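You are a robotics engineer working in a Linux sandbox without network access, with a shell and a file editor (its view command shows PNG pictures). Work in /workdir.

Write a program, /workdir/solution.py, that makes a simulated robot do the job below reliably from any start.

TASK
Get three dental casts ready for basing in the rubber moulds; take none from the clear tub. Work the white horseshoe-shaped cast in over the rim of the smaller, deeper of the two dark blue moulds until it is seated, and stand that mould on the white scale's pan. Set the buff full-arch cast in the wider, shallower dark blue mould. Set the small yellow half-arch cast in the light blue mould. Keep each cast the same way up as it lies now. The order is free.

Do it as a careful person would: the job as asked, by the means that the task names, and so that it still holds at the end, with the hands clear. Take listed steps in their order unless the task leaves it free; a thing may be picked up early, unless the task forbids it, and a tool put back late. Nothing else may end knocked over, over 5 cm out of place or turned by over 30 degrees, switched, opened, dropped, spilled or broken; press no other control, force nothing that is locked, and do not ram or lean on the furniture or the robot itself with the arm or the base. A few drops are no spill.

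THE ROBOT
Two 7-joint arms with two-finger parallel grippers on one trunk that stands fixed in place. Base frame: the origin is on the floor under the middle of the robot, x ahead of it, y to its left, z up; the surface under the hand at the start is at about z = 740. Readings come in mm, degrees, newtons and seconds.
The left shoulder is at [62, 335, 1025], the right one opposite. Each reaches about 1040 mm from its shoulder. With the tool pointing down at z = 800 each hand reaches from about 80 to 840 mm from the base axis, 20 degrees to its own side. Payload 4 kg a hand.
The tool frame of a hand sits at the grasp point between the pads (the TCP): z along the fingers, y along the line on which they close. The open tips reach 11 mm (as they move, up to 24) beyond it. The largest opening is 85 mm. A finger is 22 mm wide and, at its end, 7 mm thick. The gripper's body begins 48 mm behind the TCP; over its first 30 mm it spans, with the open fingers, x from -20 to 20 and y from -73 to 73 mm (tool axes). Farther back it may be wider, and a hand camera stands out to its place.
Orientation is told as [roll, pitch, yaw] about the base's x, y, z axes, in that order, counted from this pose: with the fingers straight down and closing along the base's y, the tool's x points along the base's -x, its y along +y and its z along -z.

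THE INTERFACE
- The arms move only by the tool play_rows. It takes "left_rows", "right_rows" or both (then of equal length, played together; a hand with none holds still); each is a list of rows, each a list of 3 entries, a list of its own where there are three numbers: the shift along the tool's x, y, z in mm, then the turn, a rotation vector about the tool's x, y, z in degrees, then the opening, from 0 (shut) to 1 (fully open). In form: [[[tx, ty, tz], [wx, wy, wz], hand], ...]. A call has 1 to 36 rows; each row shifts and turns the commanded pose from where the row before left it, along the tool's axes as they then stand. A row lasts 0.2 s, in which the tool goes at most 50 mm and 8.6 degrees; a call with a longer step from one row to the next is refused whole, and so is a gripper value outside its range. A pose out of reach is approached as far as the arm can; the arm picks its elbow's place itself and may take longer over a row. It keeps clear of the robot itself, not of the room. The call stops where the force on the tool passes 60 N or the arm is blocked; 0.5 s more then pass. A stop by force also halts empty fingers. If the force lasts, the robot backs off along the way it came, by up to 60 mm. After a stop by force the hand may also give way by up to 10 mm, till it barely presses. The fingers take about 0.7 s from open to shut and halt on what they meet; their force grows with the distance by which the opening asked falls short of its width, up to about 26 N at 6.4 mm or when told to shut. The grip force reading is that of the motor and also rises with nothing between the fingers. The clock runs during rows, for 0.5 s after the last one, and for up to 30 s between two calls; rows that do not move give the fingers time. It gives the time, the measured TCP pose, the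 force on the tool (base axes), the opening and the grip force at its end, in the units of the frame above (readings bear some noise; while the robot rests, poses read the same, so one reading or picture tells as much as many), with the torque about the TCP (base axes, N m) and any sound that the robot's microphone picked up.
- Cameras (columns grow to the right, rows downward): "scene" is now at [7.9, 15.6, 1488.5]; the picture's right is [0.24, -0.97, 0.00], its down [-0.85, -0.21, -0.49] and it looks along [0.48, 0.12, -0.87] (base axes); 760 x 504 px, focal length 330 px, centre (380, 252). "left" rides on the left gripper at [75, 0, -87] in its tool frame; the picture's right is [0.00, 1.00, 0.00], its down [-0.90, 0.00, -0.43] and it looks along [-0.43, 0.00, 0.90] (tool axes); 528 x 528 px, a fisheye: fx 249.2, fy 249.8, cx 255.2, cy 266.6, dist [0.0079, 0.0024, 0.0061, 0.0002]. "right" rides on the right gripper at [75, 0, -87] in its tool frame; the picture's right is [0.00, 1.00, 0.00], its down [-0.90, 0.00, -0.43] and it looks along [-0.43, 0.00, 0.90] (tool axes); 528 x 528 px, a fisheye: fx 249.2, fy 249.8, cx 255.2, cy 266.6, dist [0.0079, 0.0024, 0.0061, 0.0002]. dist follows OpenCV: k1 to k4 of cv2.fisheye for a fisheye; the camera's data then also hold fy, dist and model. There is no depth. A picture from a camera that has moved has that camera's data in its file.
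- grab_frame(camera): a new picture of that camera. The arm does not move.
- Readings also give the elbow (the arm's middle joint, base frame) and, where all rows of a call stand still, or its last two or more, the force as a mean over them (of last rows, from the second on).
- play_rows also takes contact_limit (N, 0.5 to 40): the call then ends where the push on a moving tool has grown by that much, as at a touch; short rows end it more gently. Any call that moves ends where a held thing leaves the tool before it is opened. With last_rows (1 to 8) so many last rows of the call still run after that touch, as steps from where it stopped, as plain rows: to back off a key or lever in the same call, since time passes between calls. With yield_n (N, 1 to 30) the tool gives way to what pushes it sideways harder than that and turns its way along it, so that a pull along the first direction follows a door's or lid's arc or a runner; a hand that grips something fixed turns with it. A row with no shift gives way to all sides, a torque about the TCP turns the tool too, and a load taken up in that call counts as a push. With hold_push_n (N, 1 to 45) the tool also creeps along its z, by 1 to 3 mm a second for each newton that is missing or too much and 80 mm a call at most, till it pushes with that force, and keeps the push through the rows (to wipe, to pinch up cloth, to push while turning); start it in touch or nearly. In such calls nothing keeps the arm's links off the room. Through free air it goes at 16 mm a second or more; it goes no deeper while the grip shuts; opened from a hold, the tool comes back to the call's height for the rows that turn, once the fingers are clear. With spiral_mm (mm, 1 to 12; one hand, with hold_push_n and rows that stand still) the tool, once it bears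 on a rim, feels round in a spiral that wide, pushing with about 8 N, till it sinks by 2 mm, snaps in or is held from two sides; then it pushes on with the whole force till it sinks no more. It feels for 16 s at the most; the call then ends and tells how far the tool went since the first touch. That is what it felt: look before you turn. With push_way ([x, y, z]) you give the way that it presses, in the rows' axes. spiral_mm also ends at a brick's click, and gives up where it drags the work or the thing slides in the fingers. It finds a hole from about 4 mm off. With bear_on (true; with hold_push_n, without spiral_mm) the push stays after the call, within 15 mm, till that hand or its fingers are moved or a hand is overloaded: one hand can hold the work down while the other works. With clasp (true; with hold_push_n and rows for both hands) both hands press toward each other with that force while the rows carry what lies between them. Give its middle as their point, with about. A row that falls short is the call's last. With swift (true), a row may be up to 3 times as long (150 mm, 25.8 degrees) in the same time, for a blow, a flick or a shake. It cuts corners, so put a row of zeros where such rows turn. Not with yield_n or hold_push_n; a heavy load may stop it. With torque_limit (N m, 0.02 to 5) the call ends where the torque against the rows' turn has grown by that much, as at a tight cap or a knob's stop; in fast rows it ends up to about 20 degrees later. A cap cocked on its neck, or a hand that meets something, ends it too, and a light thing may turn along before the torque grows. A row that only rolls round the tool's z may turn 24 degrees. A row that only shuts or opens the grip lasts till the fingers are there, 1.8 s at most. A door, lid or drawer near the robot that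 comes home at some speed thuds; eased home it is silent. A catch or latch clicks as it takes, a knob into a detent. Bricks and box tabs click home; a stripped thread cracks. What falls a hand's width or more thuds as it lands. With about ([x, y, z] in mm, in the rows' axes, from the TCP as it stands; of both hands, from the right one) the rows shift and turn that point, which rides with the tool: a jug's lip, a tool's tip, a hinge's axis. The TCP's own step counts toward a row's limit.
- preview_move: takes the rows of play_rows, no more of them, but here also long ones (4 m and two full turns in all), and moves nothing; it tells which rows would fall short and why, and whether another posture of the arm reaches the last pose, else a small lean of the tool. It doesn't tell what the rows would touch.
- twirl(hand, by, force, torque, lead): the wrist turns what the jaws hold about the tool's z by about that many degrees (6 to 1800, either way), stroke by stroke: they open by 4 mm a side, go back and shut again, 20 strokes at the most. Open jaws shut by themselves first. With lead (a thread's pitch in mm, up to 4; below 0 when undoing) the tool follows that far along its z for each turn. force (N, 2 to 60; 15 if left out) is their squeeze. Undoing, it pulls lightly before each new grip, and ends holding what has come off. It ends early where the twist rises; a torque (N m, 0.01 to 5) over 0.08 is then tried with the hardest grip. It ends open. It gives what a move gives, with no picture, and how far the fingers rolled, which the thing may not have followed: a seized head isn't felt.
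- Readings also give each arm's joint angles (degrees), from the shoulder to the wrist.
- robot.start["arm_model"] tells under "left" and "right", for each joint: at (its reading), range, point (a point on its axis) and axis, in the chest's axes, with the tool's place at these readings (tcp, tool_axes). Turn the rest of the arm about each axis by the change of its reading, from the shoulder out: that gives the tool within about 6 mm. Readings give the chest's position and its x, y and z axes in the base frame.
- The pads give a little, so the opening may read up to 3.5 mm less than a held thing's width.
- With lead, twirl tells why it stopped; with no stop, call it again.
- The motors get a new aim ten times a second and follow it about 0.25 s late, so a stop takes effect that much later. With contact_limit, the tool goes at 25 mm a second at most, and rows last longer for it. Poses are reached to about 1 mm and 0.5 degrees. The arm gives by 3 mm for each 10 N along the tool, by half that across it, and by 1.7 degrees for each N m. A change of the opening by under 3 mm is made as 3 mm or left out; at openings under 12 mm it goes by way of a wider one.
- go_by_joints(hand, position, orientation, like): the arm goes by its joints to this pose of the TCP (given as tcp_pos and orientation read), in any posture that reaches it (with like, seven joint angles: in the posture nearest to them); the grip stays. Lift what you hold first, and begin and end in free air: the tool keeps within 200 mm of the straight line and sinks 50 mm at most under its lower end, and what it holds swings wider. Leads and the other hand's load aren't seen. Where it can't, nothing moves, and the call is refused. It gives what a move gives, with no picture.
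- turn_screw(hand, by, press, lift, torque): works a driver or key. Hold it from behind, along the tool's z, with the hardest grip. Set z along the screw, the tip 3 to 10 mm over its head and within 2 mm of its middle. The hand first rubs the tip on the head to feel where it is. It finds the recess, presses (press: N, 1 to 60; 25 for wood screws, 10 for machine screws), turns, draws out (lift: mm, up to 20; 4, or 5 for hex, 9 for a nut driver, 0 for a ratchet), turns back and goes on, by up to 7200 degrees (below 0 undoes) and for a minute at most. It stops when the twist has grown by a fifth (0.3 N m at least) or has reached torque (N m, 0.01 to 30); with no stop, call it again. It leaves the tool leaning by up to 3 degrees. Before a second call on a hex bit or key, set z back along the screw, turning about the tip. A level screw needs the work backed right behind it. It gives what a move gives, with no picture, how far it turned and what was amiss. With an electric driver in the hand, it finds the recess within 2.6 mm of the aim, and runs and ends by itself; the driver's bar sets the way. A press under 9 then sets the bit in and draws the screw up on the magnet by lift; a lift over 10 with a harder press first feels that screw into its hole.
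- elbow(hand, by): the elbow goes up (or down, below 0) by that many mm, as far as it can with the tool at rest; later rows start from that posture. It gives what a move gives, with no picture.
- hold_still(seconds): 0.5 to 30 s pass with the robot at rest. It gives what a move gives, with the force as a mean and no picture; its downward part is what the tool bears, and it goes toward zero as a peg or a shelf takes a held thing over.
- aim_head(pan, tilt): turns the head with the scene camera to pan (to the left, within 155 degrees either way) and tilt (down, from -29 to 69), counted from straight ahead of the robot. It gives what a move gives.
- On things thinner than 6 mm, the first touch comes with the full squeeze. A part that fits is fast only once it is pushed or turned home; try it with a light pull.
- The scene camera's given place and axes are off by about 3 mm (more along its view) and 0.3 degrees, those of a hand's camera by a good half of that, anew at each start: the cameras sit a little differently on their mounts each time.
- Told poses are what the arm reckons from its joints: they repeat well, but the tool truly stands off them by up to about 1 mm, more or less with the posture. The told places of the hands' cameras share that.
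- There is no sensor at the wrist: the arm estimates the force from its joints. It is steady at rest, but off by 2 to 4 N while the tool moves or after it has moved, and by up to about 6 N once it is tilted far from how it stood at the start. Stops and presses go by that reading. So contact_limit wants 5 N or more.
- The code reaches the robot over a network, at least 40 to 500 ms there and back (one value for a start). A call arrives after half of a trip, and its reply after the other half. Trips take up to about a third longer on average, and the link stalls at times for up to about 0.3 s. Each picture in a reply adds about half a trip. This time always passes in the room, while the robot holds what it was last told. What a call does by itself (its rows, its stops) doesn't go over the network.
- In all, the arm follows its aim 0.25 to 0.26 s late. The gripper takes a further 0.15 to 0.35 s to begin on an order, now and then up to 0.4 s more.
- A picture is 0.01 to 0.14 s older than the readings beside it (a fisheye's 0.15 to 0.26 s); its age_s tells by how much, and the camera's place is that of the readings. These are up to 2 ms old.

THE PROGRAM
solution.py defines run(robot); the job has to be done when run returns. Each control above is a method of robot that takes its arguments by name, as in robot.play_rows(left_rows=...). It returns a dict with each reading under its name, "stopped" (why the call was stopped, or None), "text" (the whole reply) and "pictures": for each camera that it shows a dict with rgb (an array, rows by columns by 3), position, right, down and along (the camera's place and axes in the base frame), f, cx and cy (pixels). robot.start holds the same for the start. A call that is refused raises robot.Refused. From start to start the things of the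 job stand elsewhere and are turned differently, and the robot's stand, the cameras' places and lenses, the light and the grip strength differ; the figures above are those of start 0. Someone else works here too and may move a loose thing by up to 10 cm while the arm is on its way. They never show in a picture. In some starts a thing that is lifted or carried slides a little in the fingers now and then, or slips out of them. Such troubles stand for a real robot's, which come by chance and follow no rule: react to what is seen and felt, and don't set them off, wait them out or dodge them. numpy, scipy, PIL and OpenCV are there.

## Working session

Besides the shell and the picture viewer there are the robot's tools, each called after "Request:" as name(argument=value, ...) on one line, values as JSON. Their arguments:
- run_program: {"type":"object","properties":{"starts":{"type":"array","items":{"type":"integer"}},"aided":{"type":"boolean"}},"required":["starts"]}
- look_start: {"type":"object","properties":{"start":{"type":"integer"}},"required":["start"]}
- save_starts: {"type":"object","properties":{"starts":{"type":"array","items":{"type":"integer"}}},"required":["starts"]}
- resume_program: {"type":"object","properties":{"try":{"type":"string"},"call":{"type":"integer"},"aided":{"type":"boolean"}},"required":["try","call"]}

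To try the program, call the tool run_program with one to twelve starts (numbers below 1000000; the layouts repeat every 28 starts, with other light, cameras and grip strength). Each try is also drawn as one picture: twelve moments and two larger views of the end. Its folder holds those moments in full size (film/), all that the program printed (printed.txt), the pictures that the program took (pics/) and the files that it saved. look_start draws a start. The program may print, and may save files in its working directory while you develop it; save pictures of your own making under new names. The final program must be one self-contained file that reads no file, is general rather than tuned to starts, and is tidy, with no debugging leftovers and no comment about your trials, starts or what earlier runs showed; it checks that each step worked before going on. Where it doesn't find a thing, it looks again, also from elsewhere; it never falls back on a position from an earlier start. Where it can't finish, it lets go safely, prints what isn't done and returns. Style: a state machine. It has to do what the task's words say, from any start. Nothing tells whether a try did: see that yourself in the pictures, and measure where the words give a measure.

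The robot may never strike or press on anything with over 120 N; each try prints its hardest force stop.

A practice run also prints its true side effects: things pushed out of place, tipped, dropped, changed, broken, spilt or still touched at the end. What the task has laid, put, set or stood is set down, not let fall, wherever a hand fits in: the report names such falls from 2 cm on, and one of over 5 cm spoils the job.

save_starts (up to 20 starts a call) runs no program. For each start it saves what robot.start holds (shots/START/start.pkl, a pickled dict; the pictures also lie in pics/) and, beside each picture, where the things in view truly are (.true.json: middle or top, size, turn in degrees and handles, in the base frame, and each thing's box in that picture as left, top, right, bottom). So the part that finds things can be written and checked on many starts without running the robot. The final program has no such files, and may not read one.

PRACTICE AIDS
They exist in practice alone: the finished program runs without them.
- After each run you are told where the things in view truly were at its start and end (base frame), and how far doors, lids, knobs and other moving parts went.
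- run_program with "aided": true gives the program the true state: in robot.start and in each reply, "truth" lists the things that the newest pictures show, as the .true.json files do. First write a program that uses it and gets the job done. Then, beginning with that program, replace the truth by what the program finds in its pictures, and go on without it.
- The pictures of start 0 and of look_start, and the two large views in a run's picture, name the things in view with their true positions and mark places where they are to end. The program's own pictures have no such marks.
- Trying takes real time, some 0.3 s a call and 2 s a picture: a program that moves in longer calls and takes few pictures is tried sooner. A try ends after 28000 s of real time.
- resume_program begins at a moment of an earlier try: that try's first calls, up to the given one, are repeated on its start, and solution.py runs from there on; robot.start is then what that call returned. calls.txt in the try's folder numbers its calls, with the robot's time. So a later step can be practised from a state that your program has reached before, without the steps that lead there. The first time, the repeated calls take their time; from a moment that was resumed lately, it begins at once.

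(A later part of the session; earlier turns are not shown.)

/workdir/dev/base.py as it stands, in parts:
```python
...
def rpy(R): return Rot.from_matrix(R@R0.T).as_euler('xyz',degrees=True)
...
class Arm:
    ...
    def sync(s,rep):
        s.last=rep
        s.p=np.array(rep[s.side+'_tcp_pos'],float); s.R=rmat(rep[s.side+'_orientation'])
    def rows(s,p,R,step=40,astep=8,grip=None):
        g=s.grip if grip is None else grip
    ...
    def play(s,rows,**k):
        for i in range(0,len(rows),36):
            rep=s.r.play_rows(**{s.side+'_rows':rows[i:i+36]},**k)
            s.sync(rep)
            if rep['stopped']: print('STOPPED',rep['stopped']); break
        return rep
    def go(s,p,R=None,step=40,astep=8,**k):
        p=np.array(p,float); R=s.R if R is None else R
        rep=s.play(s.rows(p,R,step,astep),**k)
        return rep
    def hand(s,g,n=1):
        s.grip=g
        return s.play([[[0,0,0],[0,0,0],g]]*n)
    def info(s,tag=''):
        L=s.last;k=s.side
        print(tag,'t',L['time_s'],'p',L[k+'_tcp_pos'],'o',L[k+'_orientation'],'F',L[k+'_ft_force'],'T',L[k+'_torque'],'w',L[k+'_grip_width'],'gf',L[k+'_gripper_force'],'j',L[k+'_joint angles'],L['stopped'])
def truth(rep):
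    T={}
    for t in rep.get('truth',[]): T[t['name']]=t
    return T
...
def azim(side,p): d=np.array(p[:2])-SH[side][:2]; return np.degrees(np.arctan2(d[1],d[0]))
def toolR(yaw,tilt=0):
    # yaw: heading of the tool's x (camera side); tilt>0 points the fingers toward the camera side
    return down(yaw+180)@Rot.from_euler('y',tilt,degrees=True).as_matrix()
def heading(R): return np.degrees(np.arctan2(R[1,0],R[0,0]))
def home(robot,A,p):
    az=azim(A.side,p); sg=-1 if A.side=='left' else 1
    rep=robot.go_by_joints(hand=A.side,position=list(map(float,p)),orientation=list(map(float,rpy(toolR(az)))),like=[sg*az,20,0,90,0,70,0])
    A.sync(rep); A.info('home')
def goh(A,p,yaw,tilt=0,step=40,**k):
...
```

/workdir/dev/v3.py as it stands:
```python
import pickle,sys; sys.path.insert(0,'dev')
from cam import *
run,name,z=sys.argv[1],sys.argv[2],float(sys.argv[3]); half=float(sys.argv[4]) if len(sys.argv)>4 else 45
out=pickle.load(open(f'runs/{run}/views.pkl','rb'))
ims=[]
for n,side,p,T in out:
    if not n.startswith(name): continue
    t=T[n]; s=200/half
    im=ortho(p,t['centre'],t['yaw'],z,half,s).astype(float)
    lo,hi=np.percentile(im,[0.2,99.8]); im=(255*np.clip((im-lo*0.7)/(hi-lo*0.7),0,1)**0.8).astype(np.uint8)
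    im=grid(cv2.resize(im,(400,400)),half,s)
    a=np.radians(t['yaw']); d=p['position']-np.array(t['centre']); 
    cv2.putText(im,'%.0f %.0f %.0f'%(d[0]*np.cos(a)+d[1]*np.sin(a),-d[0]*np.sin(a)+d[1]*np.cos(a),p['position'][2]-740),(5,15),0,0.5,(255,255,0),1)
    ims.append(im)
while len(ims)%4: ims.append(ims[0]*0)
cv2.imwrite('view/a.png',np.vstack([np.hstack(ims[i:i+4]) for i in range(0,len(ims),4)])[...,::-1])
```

View /workdir/view/b.png

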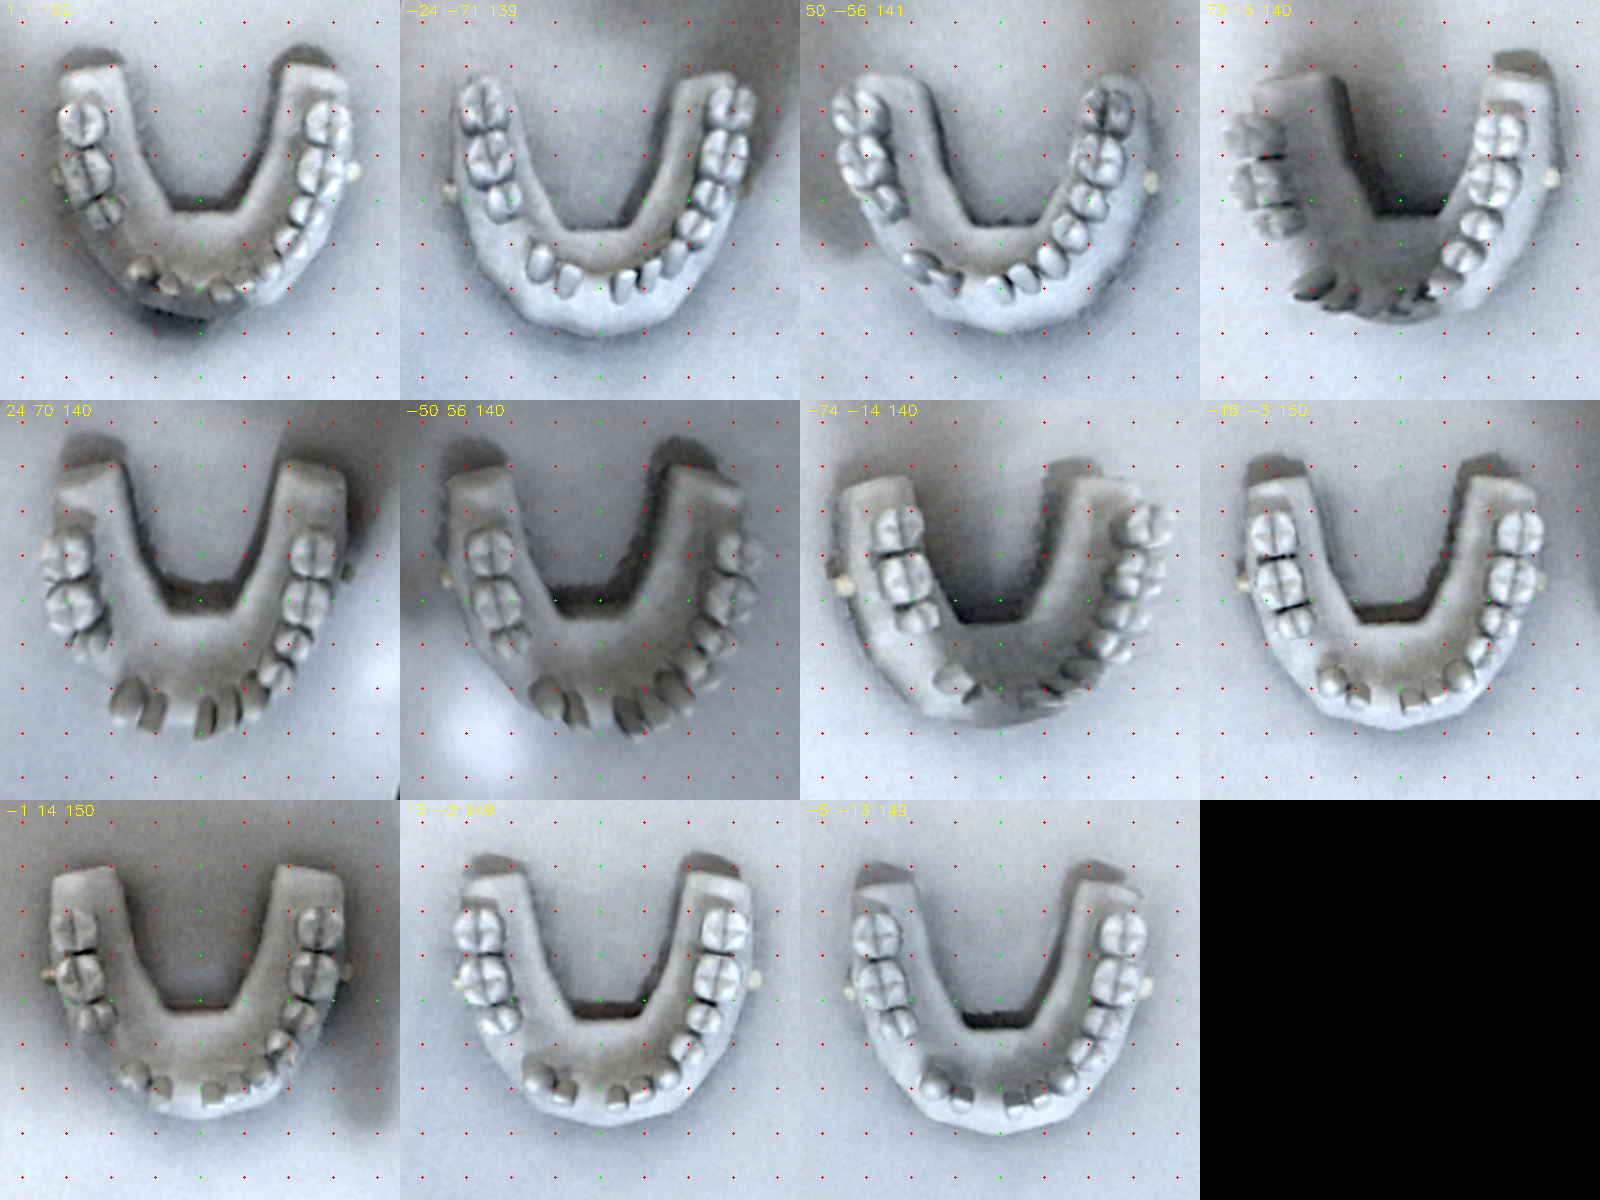

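View /workdir/view/a.png

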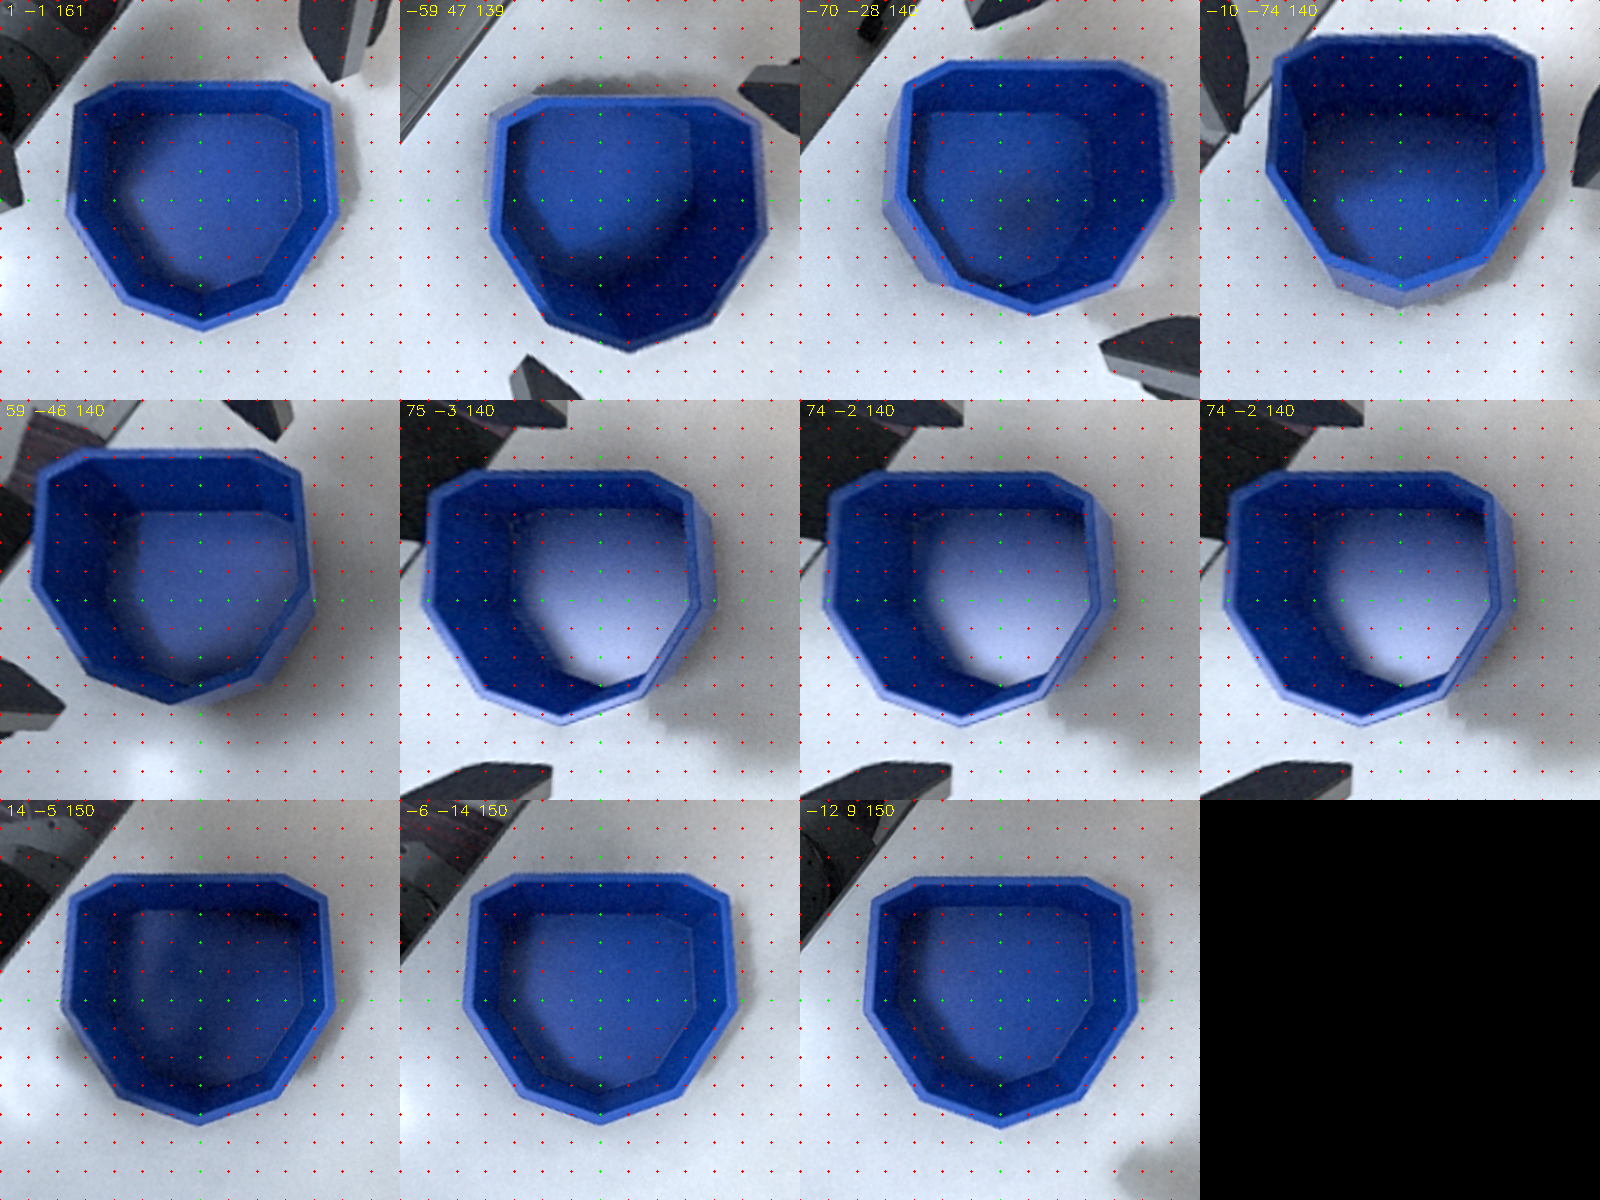

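```bash
cd /workdir; cat >> dev/base.py <<'E'
def tip(w): return 11+57.15*(np.sqrt(1-((w/2-5)/57.15)**2)-0.755)
def rot2(a): a=np.radians(a); return np.array([[np.cos(a),-np.sin(a)],[np.sin(a),np.cos(a)]])
def wrap(a): return (a+180)%360-180
def tr(robot,A,names,tag=''):
    rep=robot.grab_frame(camera=A.side); T=truth(rep)
    for n in names:
        t=T.get(n); print('   ',tag,n,t and (t['centre'],t['yaw'],t['tilt'],t['foot_top_z']))
    return T
def jgo(robot,A,p,yaw,tilt=0):
    az=azim(A.side,p); sg=-1 if A.side=='left' else 1
    rep=robot.go_by_joints(hand=A.side,position=list(map(float,p)),orientation=list(map(float,rpy(toolR(yaw,tilt)))),like=[sg*az,40,0,80,0,60,sg*float(wrap(yaw-az))])
    A.sync(rep); A.info('jgo')
E
cat > dev/e3.py <<'E'
def run(robot):
    T=truth(robot.start)
    L=Arm(robot,'left'); Rr=Arm(robot,'right'); A=L
    home(robot,Rr,[400,-420,1000]); home(robot,L,[400,420,1000])
    W,M='white lower cast','medium base former'
    c=T[W]; m=T[M]
    g=np.array([0,-16.]); 
    p=np.array(c['centre'][:2])+rot2(c['yaw'])@g
    best=min([0,180],key=lambda f:max(abs(wrap(c['yaw']+f-azim('left',p))),abs(wrap(m['yaw']+f-azim('left',m['centre'])))))
    jgo(robot,A,[*p,880],c['yaw']+best)
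    A.hand(0.42)
    T=tr(robot,A,[W,M]); c=T[W]; p=np.array(c['centre'][:2])+rot2(c['yaw'])@g
    goh(A,[*p,820],c['yaw']+best)
    goh(A,[*p,752+24],c['yaw']+best,step=10,contact_limit=8); A.info('down')
    tr(robot,A,[W])
    A.hand(0,2); A.info('closed')
    tr(robot,A,[W])
    goh(A,[*p,850],c['yaw']+best,step=15); A.info('lifted')
    T=tr(robot,A,[W,M]); c=T[W]; m=T.get(M,m)
    rel=rot2(-heading(A.R))@(np.array(c['centre'][:2])-A.p[:2]); dy=c['yaw']-heading(A.R)
    for i in range(2):
        h=m['yaw']-dy
        q=np.array(m['centre'][:2])+rot2(m['yaw'])@[0,2.5]-rot2(h)@rel
        goh(A,[*q,850],h); A.info('over')
        T=tr(robot,A,[W,M]); m=T[M]
    goh(A,[*q,810],h,step=10)
    for z in [800,795,790,786,783,780,778,776]:
        goh(A,[*q,z],h,step=3,contact_limit=15); A.info('z%d'%z)
        if A.last['stopped']: break
    tr(robot,A,[W,M])
    A.hand((A.last['left_grip_width']+6)/85,2); A.info('open')
    tr(robot,A,[W,M])
    goh(A,[*q,820],h,step=5); A.info('up')
    tr(robot,A,[W,M])
E
cat dev/base.py dev/e3.py > solution.py
```

```text
(no output)
```

Request:
run_program(starts=[12], aided=true)

```text
start 12: the program ran to its end; ended at 52 s after 30 calls; force stops 0; side effects: none; picture: runs/005_start12/film.png
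truly, at the start (base frame, mm): white lower cast middle [610.0, 173.0, 752.0], turned -57.0 degrees; medium base former middle [415.0, 121.0, 754.0], turned 38.0 degrees; kitchen scale pan top [608.0, -250.0, 758.0], turned -90.0 degrees; buff upper cast middle [821.0, 383.0, 754.0], turned 77.0 degrees; large base former middle [412.0, -67.0, 750.0], turned -103.0 degrees; numbered yellow part cast middle [667.0, 7.0, 751.0], turned 110.0 degrees; small base former middle [535.0, -66.0, 756.0], turned 135.0 degrees; hollow printed model middle [456.0, 343.0, 754.0], turned -90.0 degrees; kitchen scale tare button middle [504.0, -305.0, 759.0], slid to -0.0 (shut 0.0, open 2.0); kitchen scale middle [590.0, -250.0, 749.0], turned -90.0 degrees; yellow cast scrap middle [645.0, 374.0, 778.0], turned -130.0 degrees; white cast scrap middle [592.0, 406.0, 767.0], turned -66.0 degrees; yellow cast scrap middle [628.0, 395.0, 774.0], turned -121.0 degrees; blue impression tray middle [651.0, 421.0, 782.0], turned 139.0 degrees; yellow upper cast middle [635.0, 383.0, 757.0], turned 33.0 degrees; buff cast scrap middle [623.0, 417.0, 765.0], turned -144.0 degrees
truly, at the end (base frame, mm): white lower cast middle [616.0, 169.0, 752.0], turned -77.0 degrees; medium base former middle [417.0, 118.0, 754.0], turned 39.0 degrees; kitchen scale pan top [608.0, -250.0, 758.0], turned -90.0 degrees; large base former middle [412.0, -67.0, 750.0], turned -103.0 degrees; numbered yellow part cast middle [667.0, 7.0, 751.0], turned 110.0 degrees; small base former middle [535.0, -66.0, 756.0], turned 135.0 degrees; hollow printed model middle [456.0, 343.0, 754.0], turned -90.0 degrees; kitchen scale tare button middle [504.0, -305.0, 759.0], slid to -0.0 (shut 0.0, open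 2.0); white cast scrap middle [592.0, 406.0, 767.0], turned -66.0 degrees; yellow cast scrap middle [645.0, 374.0, 778.0], turned -130.0 degrees; yellow upper cast middle [635.0, 383.0, 757.0], turned 33.0 degrees; kitchen scale middle [590.0, -250.0, 749.0], turned -90.0 degrees; yellow cast scrap middle [628.0, 395.0, 774.0], turned -121.0 degrees; printed arch model middle [488.0, 462.0, 751.0], turned -90.0 degrees; pumice jar lid middle [790.0, 40.0, 811.0], turned -90.0 degrees; pumice jar middle [790.0, 40.0, 777.0], turned -90.0 degrees
truly, parts that move: kitchen scale tare button slides from 0 (shut) to 2 (open) mm: -0 at the start, -0 to -0 on the way, -0 at the end; collet ring turns from 0 (shut) to 60 (open) degrees: 0 at the start, 0 to 0 on the way, 0 at the end
0, 0, [740.0, 764.0])
     medium base former ([415.0, 121.0, 754.0], 38.0, 0, [740.0, 768.0])
over t 35.4 p [425.2, 105.9, 849.8] o [0.2, -0.2, -122.2] F [-0.2, 1.1, -0.1] T [-0.07, -0.04, 0.0] w 0.0 gf 30.5 j [55.1, 33.2, 34.8, 107.4, -25.6, 47.1, -64.7] None
     white lower cast ([616.0, 169.0, 752.0], -77.0, 0, [740.0, 764.0])
     medium base former ([415.0, 121.0, 754.0], 38.0, 0, [740.0, 768.0])
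z800 t 39.0 p [425.9, 105.0, 800.4] o [0.1, 0.2, -122.2] F [0.1, -0.4, -0.5] T [0.09, 0.06, 0.11] w 0.0 gf 31.0 j [52.7, 38.5, 31.1, 109.5, -29.6, 40.0, -61.8] None
z795 t 40.1 p [425.4, 106.1, 795.3] o [0.3, -0.2, -121.6] F [-1.5, 0.4, -0.6] T [0.0, -0.07, 0.14] w 0.0 gf 30.6 j [51.9, 38.8, 30.4, 110.1, -30.7, 39.0, -61.1] None
z790 t 41.3 p [425.4, 105.1, 789.3] o [-0.4, 0.0, -122.2] F [0.2, 0.0, -0.4] T [0.08, 0.04, 0.23] w 0.0 gf 30.4 j [51.8, 39.9, 30.1, 109.5, -30.6, 39.1, -61.0] None
z786 t 42.5 p [425.7, 105.7, 786.2] o [0.2, 0.2, -122.2] F [0.1, 0.9, -0.3] T [-0.05, 0.02, 0.21] w 0.0 gf 31.1 j [51.7, 39.9, 29.7, 110.2, -31.0, 37.7, -60.5] None
z783 t 43.6 p [425.0, 105.6, 783.0] o [-0.2, 0.0, -122.2] F [-0.8, 0.7, -0.2] T [0.07, -0.03, 0.27] w 0.0 gf 30.9 j [51.4, 40.4, 29.4, 110.0, -31.2, 37.9, -60.3] None
z780 t 45.0 p [425.1, 105.7, 779.6] o [0.1, -0.5, -122.2] F [0.6, 0.3, -2.1] T [-0.02, 0.2, 0.15] w 0.0 gf 30.6 j [50.5, 40.6, 28.6, 110.3, -31.9, 37.1, -59.4] None
z778 t 46.0 p [425.2, 105.9, 778.2] o [0.3, 0.2, -122.2] F [0.6, -0.2, -1.1] T [0.08, 0.16, 0.24] w 0.0 gf 31.0 j [51.2, 40.7, 28.9, 110.7, -31.8, 36.3, -59.9] None
z776 t 46.9 p [426.3, 105.8, 776.0] o [-0.2, 0.0, -121.7] F [-1.8, 2.6, -1.5] T [-0.26, -0.2, 0.13] w 0.0 gf 30.9 j [50.9, 41.3, 28.9, 110.0, -31.9, 37.0, -60.1] None
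     white lower cast ([616.0, 169.0, 752.0], -77.0, 0, [740.0, 764.0])
     medium base former ([415.0, 121.0, 754.0], 38.0, 0, [740.0, 768.0])
open t 48.9 p [426.3, 105.8, 776.3] o [-0.1, 0.0, -121.7] F [-1.7, 2.5, -1.6] T [-0.27, -0.19, 0.12] w 6.0 gf 0.0 j [50.9, 41.2, 28.9, 110.0, -31.9, 37.0, -60.1] None
     white lower cast ([616.0, 169.0, 752.0], -77.0, 0, [740.0, 764.0])
     medium base former ([417.0, 118.0, 754.0], 39.0, 0, [740.0, 768.0])
up t 51.8 p [425.0, 105.4, 820.5] o [-0.1, 0.0, -122.2] F [-3.4, 1.4, -2.2] T [-0.11, -0.34, -0.18] w 6.0 gf 0.1 j [53.6, 36.3, 32.4, 108.7, -27.6, 43.0, -63.3] None
     white lower cast ([616.0, 169.0, 752.0], -77.0, 0, [740.0, 764.0])
     medium base former ([417.0, 118.0, 754.0], 39.0, 0, [740.0, 768.0])
```

```bash
cd /workdir; head -22 runs/005_start12/printed.txt | cut -c1-150; cat > dev/pics.py <<'E'
import sys,glob,cv2,numpy as np
run=sys.argv[1]; fs=sorted(f for f in glob.glob(f'runs/{run}/pics/*.png') if 'scene' not in f and '/000_' not in f)
idx=eval('np.r_['+sys.argv[2]+']') if len(sys.argv)>2 else range(len(fs))
x0,y0,w=(map(int,sys.argv[3].split(',')) if len(sys.argv)>3 else (125,150,260))
S=int(sys.argv[4]) if len(sys.argv)>4 else 390; cols=1560//S
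ims=[]
for i in idx:
    if i>=len(fs): break
    im=cv2.imread(fs[i])[y0:y0+w,x0:x0+w]; im=(255*(im/255.)**0.75).astype(np.uint8)
    im=cv2.resize(im,(S,S),interpolation=cv2.INTER_CUBIC); cv2.putText(im,'%d '%i+fs[i].split('/')[-1],(5,15),0,0.5,(0,255,255),1); ims.append(im)
while len(ims)>cols and len(ims)%cols: ims.append(ims[0]*0)
cv2.imwrite('view/a.png',np.vstack([np.hstack(ims[i:i+cols]) for i in range(0,len(ims),cols)])); print(len(fs))
E
python3 dev/pics.py 005_start12 1:4
```

```text
home t 8.2 p [400.2, -420.1, 1000.0] o [0.0, -0.1, 165.1] F [1.2, 1.0, -1.2] T [-0.24, 0.22, 0.03] w 85.2 gf 0.1 j [-24.3, 9.6, -10.7, 105.2, 1.9, 65.
home t 16.6 p [400.3, 420.1, 999.8] o [0.1, 0.0, -164.9] F [0.4, 0.2, -1.4] T [0.01, 0.09, -0.05] w 85.2 gf 0.0 j [-26.9, 9.7, -13.8, 105.2, 2.4, 65.4
jgo t 19.8 p [596.0, 163.5, 879.7] o [0.2, -0.1, 122.9] F [-0.1, 3.2, -1.7] T [-0.38, 0.2, 0.14] w 85.2 gf 0.0 j [18.7, 42.4, 3.0, 75.3, -2.4, 62.6, 4
     white lower cast ([610.0, 173.0, 752.0], -57.0, 0, [740.0, 764.0])
     medium base former ([415.0, 121.0, 754.0], 38.0, 0, [740.0, 768.0])
down t 25.7 p [596.4, 164.8, 775.6] o [0.0, 0.1, 123.0] F [0.4, -0.1, 0.1] T [0.09, 0.16, 0.26] w 36.4 gf 0.0 j [18.2, 50.4, 2.2, 80.9, -2.3, 48.6, 41
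     white lower cast ([610.0, 173.0, 752.0], -57.0, 0, [740.0, 764.0])
closed t 28.1 p [599.2, 162.3, 786.8] o [-0.7, 0.5, 122.9] F [-2.2, -0.7, 13.6] T [-0.22, -0.13, -0.02] w 0.0 gf 32.0 j [18.6, 49.4, 2.4, 80.6, -2.1, 
     white lower cast ([620.0, 167.0, 752.0], -76.0, 0, [740.0, 764.0])
STOPPED stopped in row 3 (left hand): the held thing left the tool; the commanded pose is now the measured one
lifted t 29.8 p [595.3, 165.5, 806.8] o [0.4, -0.4, 122.9] F [0.0, 0.5, -1.8] T [-0.08, 0.07, 0.08] w 0.0 gf 30.6 j [18.1, 47.9, 2.1, 79.3, -2.0, 53.4
     white lower cast ([616.0, 169.0, 752.0], -77.0, 0, [740.0, 764.0])
     medium base former ([415.0, 121.0, 754.0], 38.0, 0, [740.0, 768.0])
over t 34.1 p [425.3, 105.7, 850.7] o [0.0, 0.2, -122.1] F [-0.3, 0.6, -0.1] T [-0.04, -0.05, -0.02] w 0.0 gf 30.7 j [55.7, 33.3, 35.2, 107.2, -25.2, 
     white lower cast ([616.0, 169.0, 752.0], -77.0, 0, [740.0, 764.0])
     medium base former ([415.0, 121.0, 754.0], 38.0, 0, [740.0, 768.0])
over t 35.4 p [425.2, 105.9, 849.8] o [0.2, -0.2, -122.2] F [-0.2, 1.1, -0.1] T [-0.07, -0.04, 0.0] w 0.0 gf 30.5 j [55.1, 33.2, 34.8, 107.4, -25.6, 4
     white lower cast ([616.0, 169.0, 752.0], -77.0, 0, [740.0, 764.0])
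     medium base former ([415.0, 121.0, 754.0], 38.0, 0, [740.0, 768.0])
z800 t 39.0 p [425.9, 105.0, 800.4] o [0.1, 0.2, -122.2] F [0.1, -0.4, -0.5] T [0.09, 0.06, 0.11] w 0.0 gf 31.0 j [52.7, 38.5, 31.1, 109.5, -29.6, 40.
z795 t 40.1 p [425.4, 106.1, 795.3] o [0.3, -0.2, -121.6] F [-1.5, 0.4, -0.6] T [0.0, -0.07, 0.14] w 0.0 gf 30.6 j [51.9, 38.8, 30.4, 110.1, -30.7, 39
z790 t 41.3 p [425.4, 105.1, 789.3] o [-0.4, 0.0, -122.2] F [0.2, 0.0, -0.4] T [0.08, 0.04, 0.23] w 0.0 gf 30.4 j [51.8, 39.9, 30.1, 109.5, -30.6, 39.
9
```

View /workdir/view/a.png

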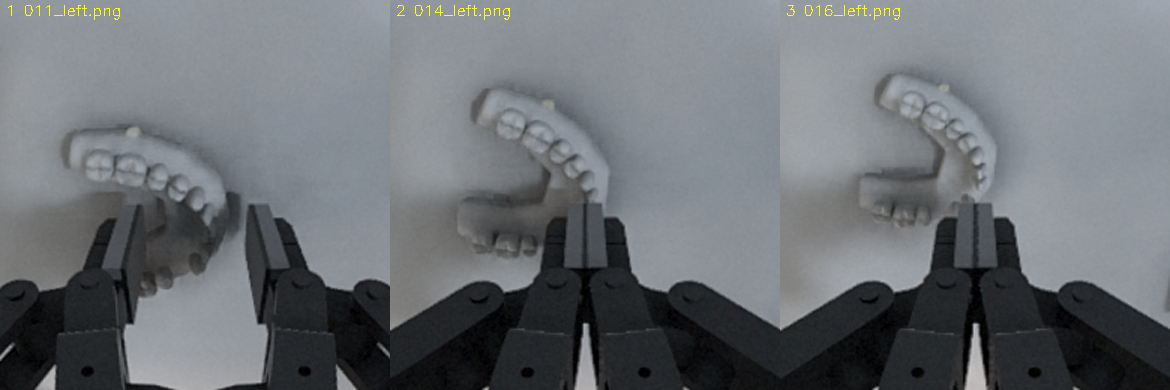

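```bash
cd /workdir; python3 dev/v3.py 004_start1 buff 746; python3 -c "
import cv2; a=cv2.imread('view/a.png'); cv2.imwrite('view/b.png',a[:800])"; python3 dev/v3.py 004_start12 numb 752; python3 -c "
import cv2,numpy as np; a=cv2.imread('view/a.png'); b=cv2.imread('view/b.png'); cv2.imwrite('view/b.png',np.vstack([b,a[:800]]))"; python3 dev/v3.py 004_start12 small 758 60;cp view/a.png view/c.png;  python3 dev/v3.py 004_start12 large 760 60;  python3 -c "
import cv2,numpy as np; a=cv2.imread('view/a.png'); b=cv2.imread('view/c.png'); cv2.imwrite('view/a.png',np.vstack([b[:800],a[:400]]))"
```

```text
Traceback (most recent call last):
  File "/workdir/dev/v3.py", line 16, in <module>
    cv2.imwrite('view/a.png',np.vstack([np.hstack(ims[i:i+4]) for i in range(0,len(ims),4)])[...,::-1])
                             ~~~~~~~~~^^^^^^^^^^^^^^^^^^^^^^^^^^^^^^^^^^^^^^^^^^^^^^^^^^^^^^
ValueError: need at least one array to concatenate
```

View /workdir/view/b.png

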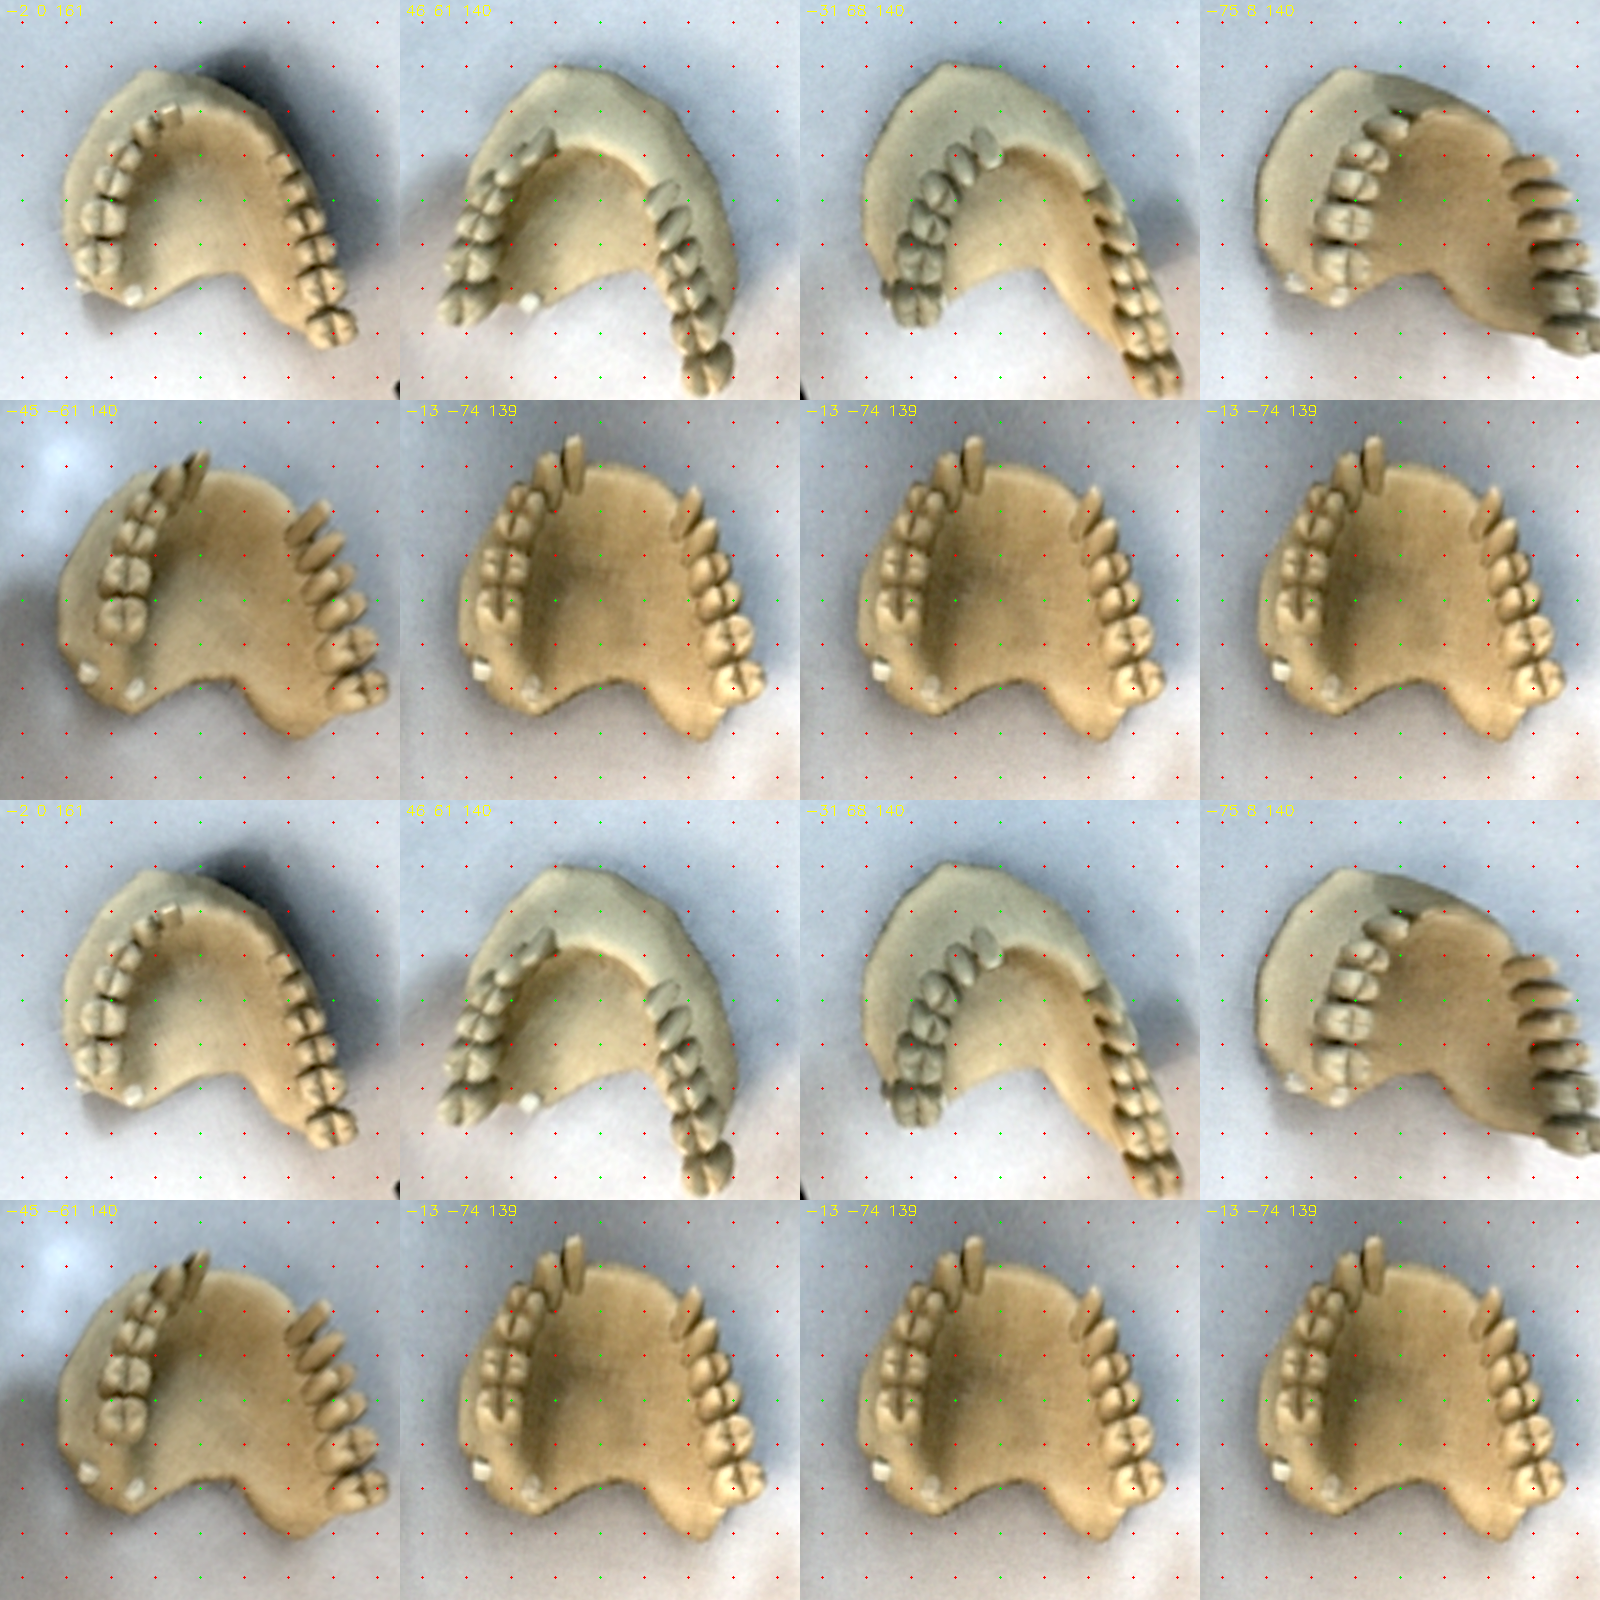

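View /workdir/view/a.png

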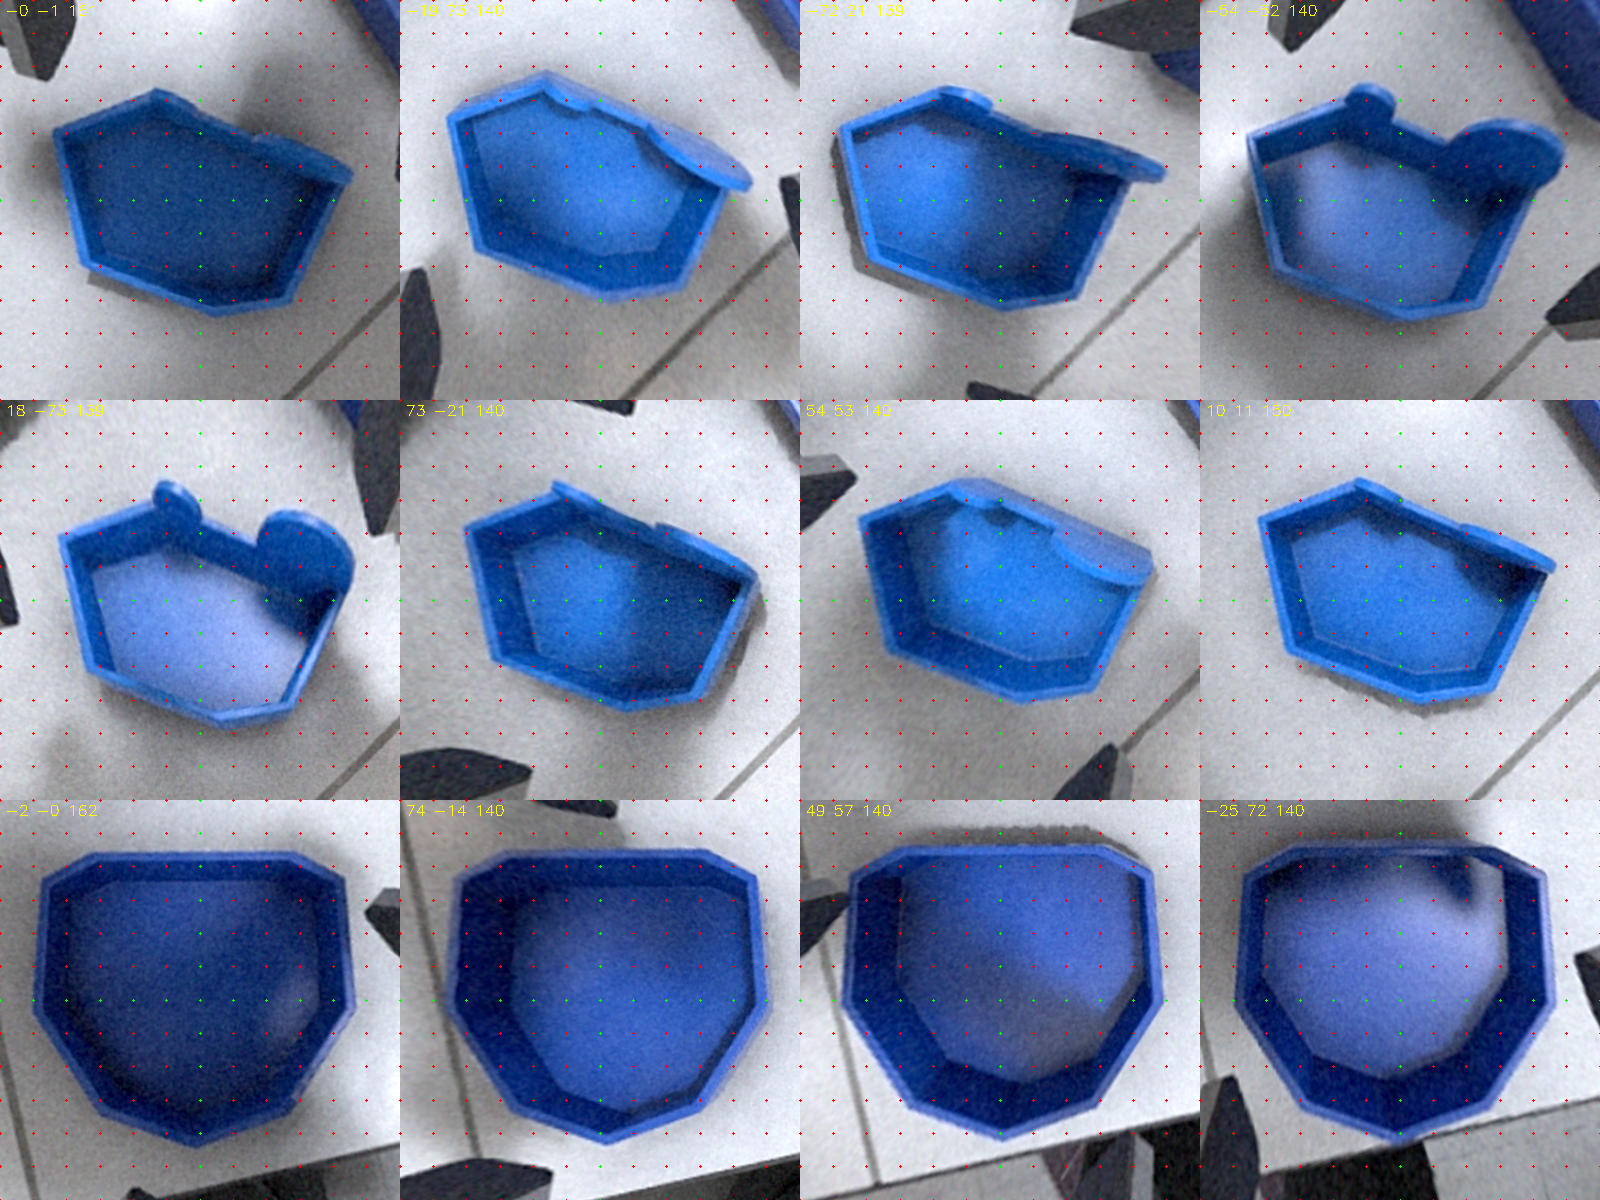

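```bash
cd /workdir; python3 - <<'E'
s=open('dev/base.py').read()
s=s.replace("""            s.sync(rep)
            if rep['stopped']: print('STOPPED',rep['stopped']); break
""","""            s.last=rep
            if rep['stopped']: s.sync(rep); print('STOPPED',rep['stopped']); break
""").replace("""        rep=s.play(s.rows(p,R,step,astep),**k)
""","""        rows=s.rows(p,R,step,astep); s.p=p; s.R=R
        rep=s.play(rows,**k)
""")
s=s.replace("""'j',L[k+'_joint angles'],L['stopped'])""","""'cmd',s.p.round(1))""")
open('dev/base.py','w').write(s)
E
cat > dev/e4.py <<'E'
def trial(robot,A,n,g,cdir,ztip,pre,wexp,tilt=0):
    c=truth(robot.grab_frame(camera=A.side))[n]
    if c['tilt']>5: print('tilted'); return
    p=np.array(c['centre'][:2])+rot2(c['yaw'])@np.array(g,float)
    az=azim(A.side,p); h=c['yaw']+cdir+90
    if abs(wrap(h-az))>90: h+=180
    print('---',n,g,cdir,ztip,tilt,'obj',c['centre'],c['yaw'])
    R=toolR(h,tilt); low=11*np.sin(np.radians(tilt))
    P=np.array([*p,ztip+low])-R[:,2]*tip(wexp)
    A.grip=pre/85
    goh(A,P+[0,0,45],h,tilt); A.hand(pre/85)
    goh(A,P,h,tilt,step=10,contact_limit=8); A.info('down')
    A.hand(0,2); A.info('closed')
    goh(A,P+[0,0,40],h,tilt,step=10); A.info('lifted')
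    tr(robot,A,[n])
    for d in [40,-40,0]: goh(A,P+[0,d,40],h,tilt,step=25)
    tr(robot,A,[n])
    goh(A,P+[0,0,1],h,tilt,step=10,contact_limit=8)
    A.hand(pre/85,2); goh(A,P+[0,0,60],h,tilt,step=10)
def run(robot):
    T=truth(robot.start)
    L=Arm(robot,'left'); Rr=Arm(robot,'right'); A=L
    home(robot,Rr,[400,-420,1000]); home(robot,L,[400,420,1000])
    W,B,Y='white lower cast','buff upper cast','numbered yellow part cast'
    goh(A,[*T[W]['centre'][:2],860],0)
    for a in [((0,13),0,758,80,58),((0,13),0,753,80,60),((0,17),0,744,82,66),((25,13),-8,757,30,10),((25,13),-8,750,30,12),((25,13),-8,742,30,16),((0,-16),90,742,40,25),((0,-16),90,747,40,22)]:
        trial(robot,A,W,*a)
    goh(A,[*T[B]['centre'][:2],860],0)
    for a in [((-4,-1),20,742,70,53),((-4,-1),20,750,70,50),((-2,-5),5,760,70,50),((-21,-6),-5,760,28,10),((-4,-1),20,741.5,70,53,35)]:
        trial(robot,A,B,*a)
    goh(A,[*T[Y]['centre'][:2],860],0)
    for a in [((-1,0),0,743,50,30),((-1,0),0,748,50,30),((-1,0),0,752,50,30)]:
        trial(robot,A,Y,*a)
E
cat dev/base.py dev/e4.py > solution.py; python3 dev/v3.py 004_start1 numb 752;python3 -c "
import cv2; a=cv2.imread('view/a.png'); cv2.imwrite('view/a.png',a[:400])"
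```

```text
(no output)
```

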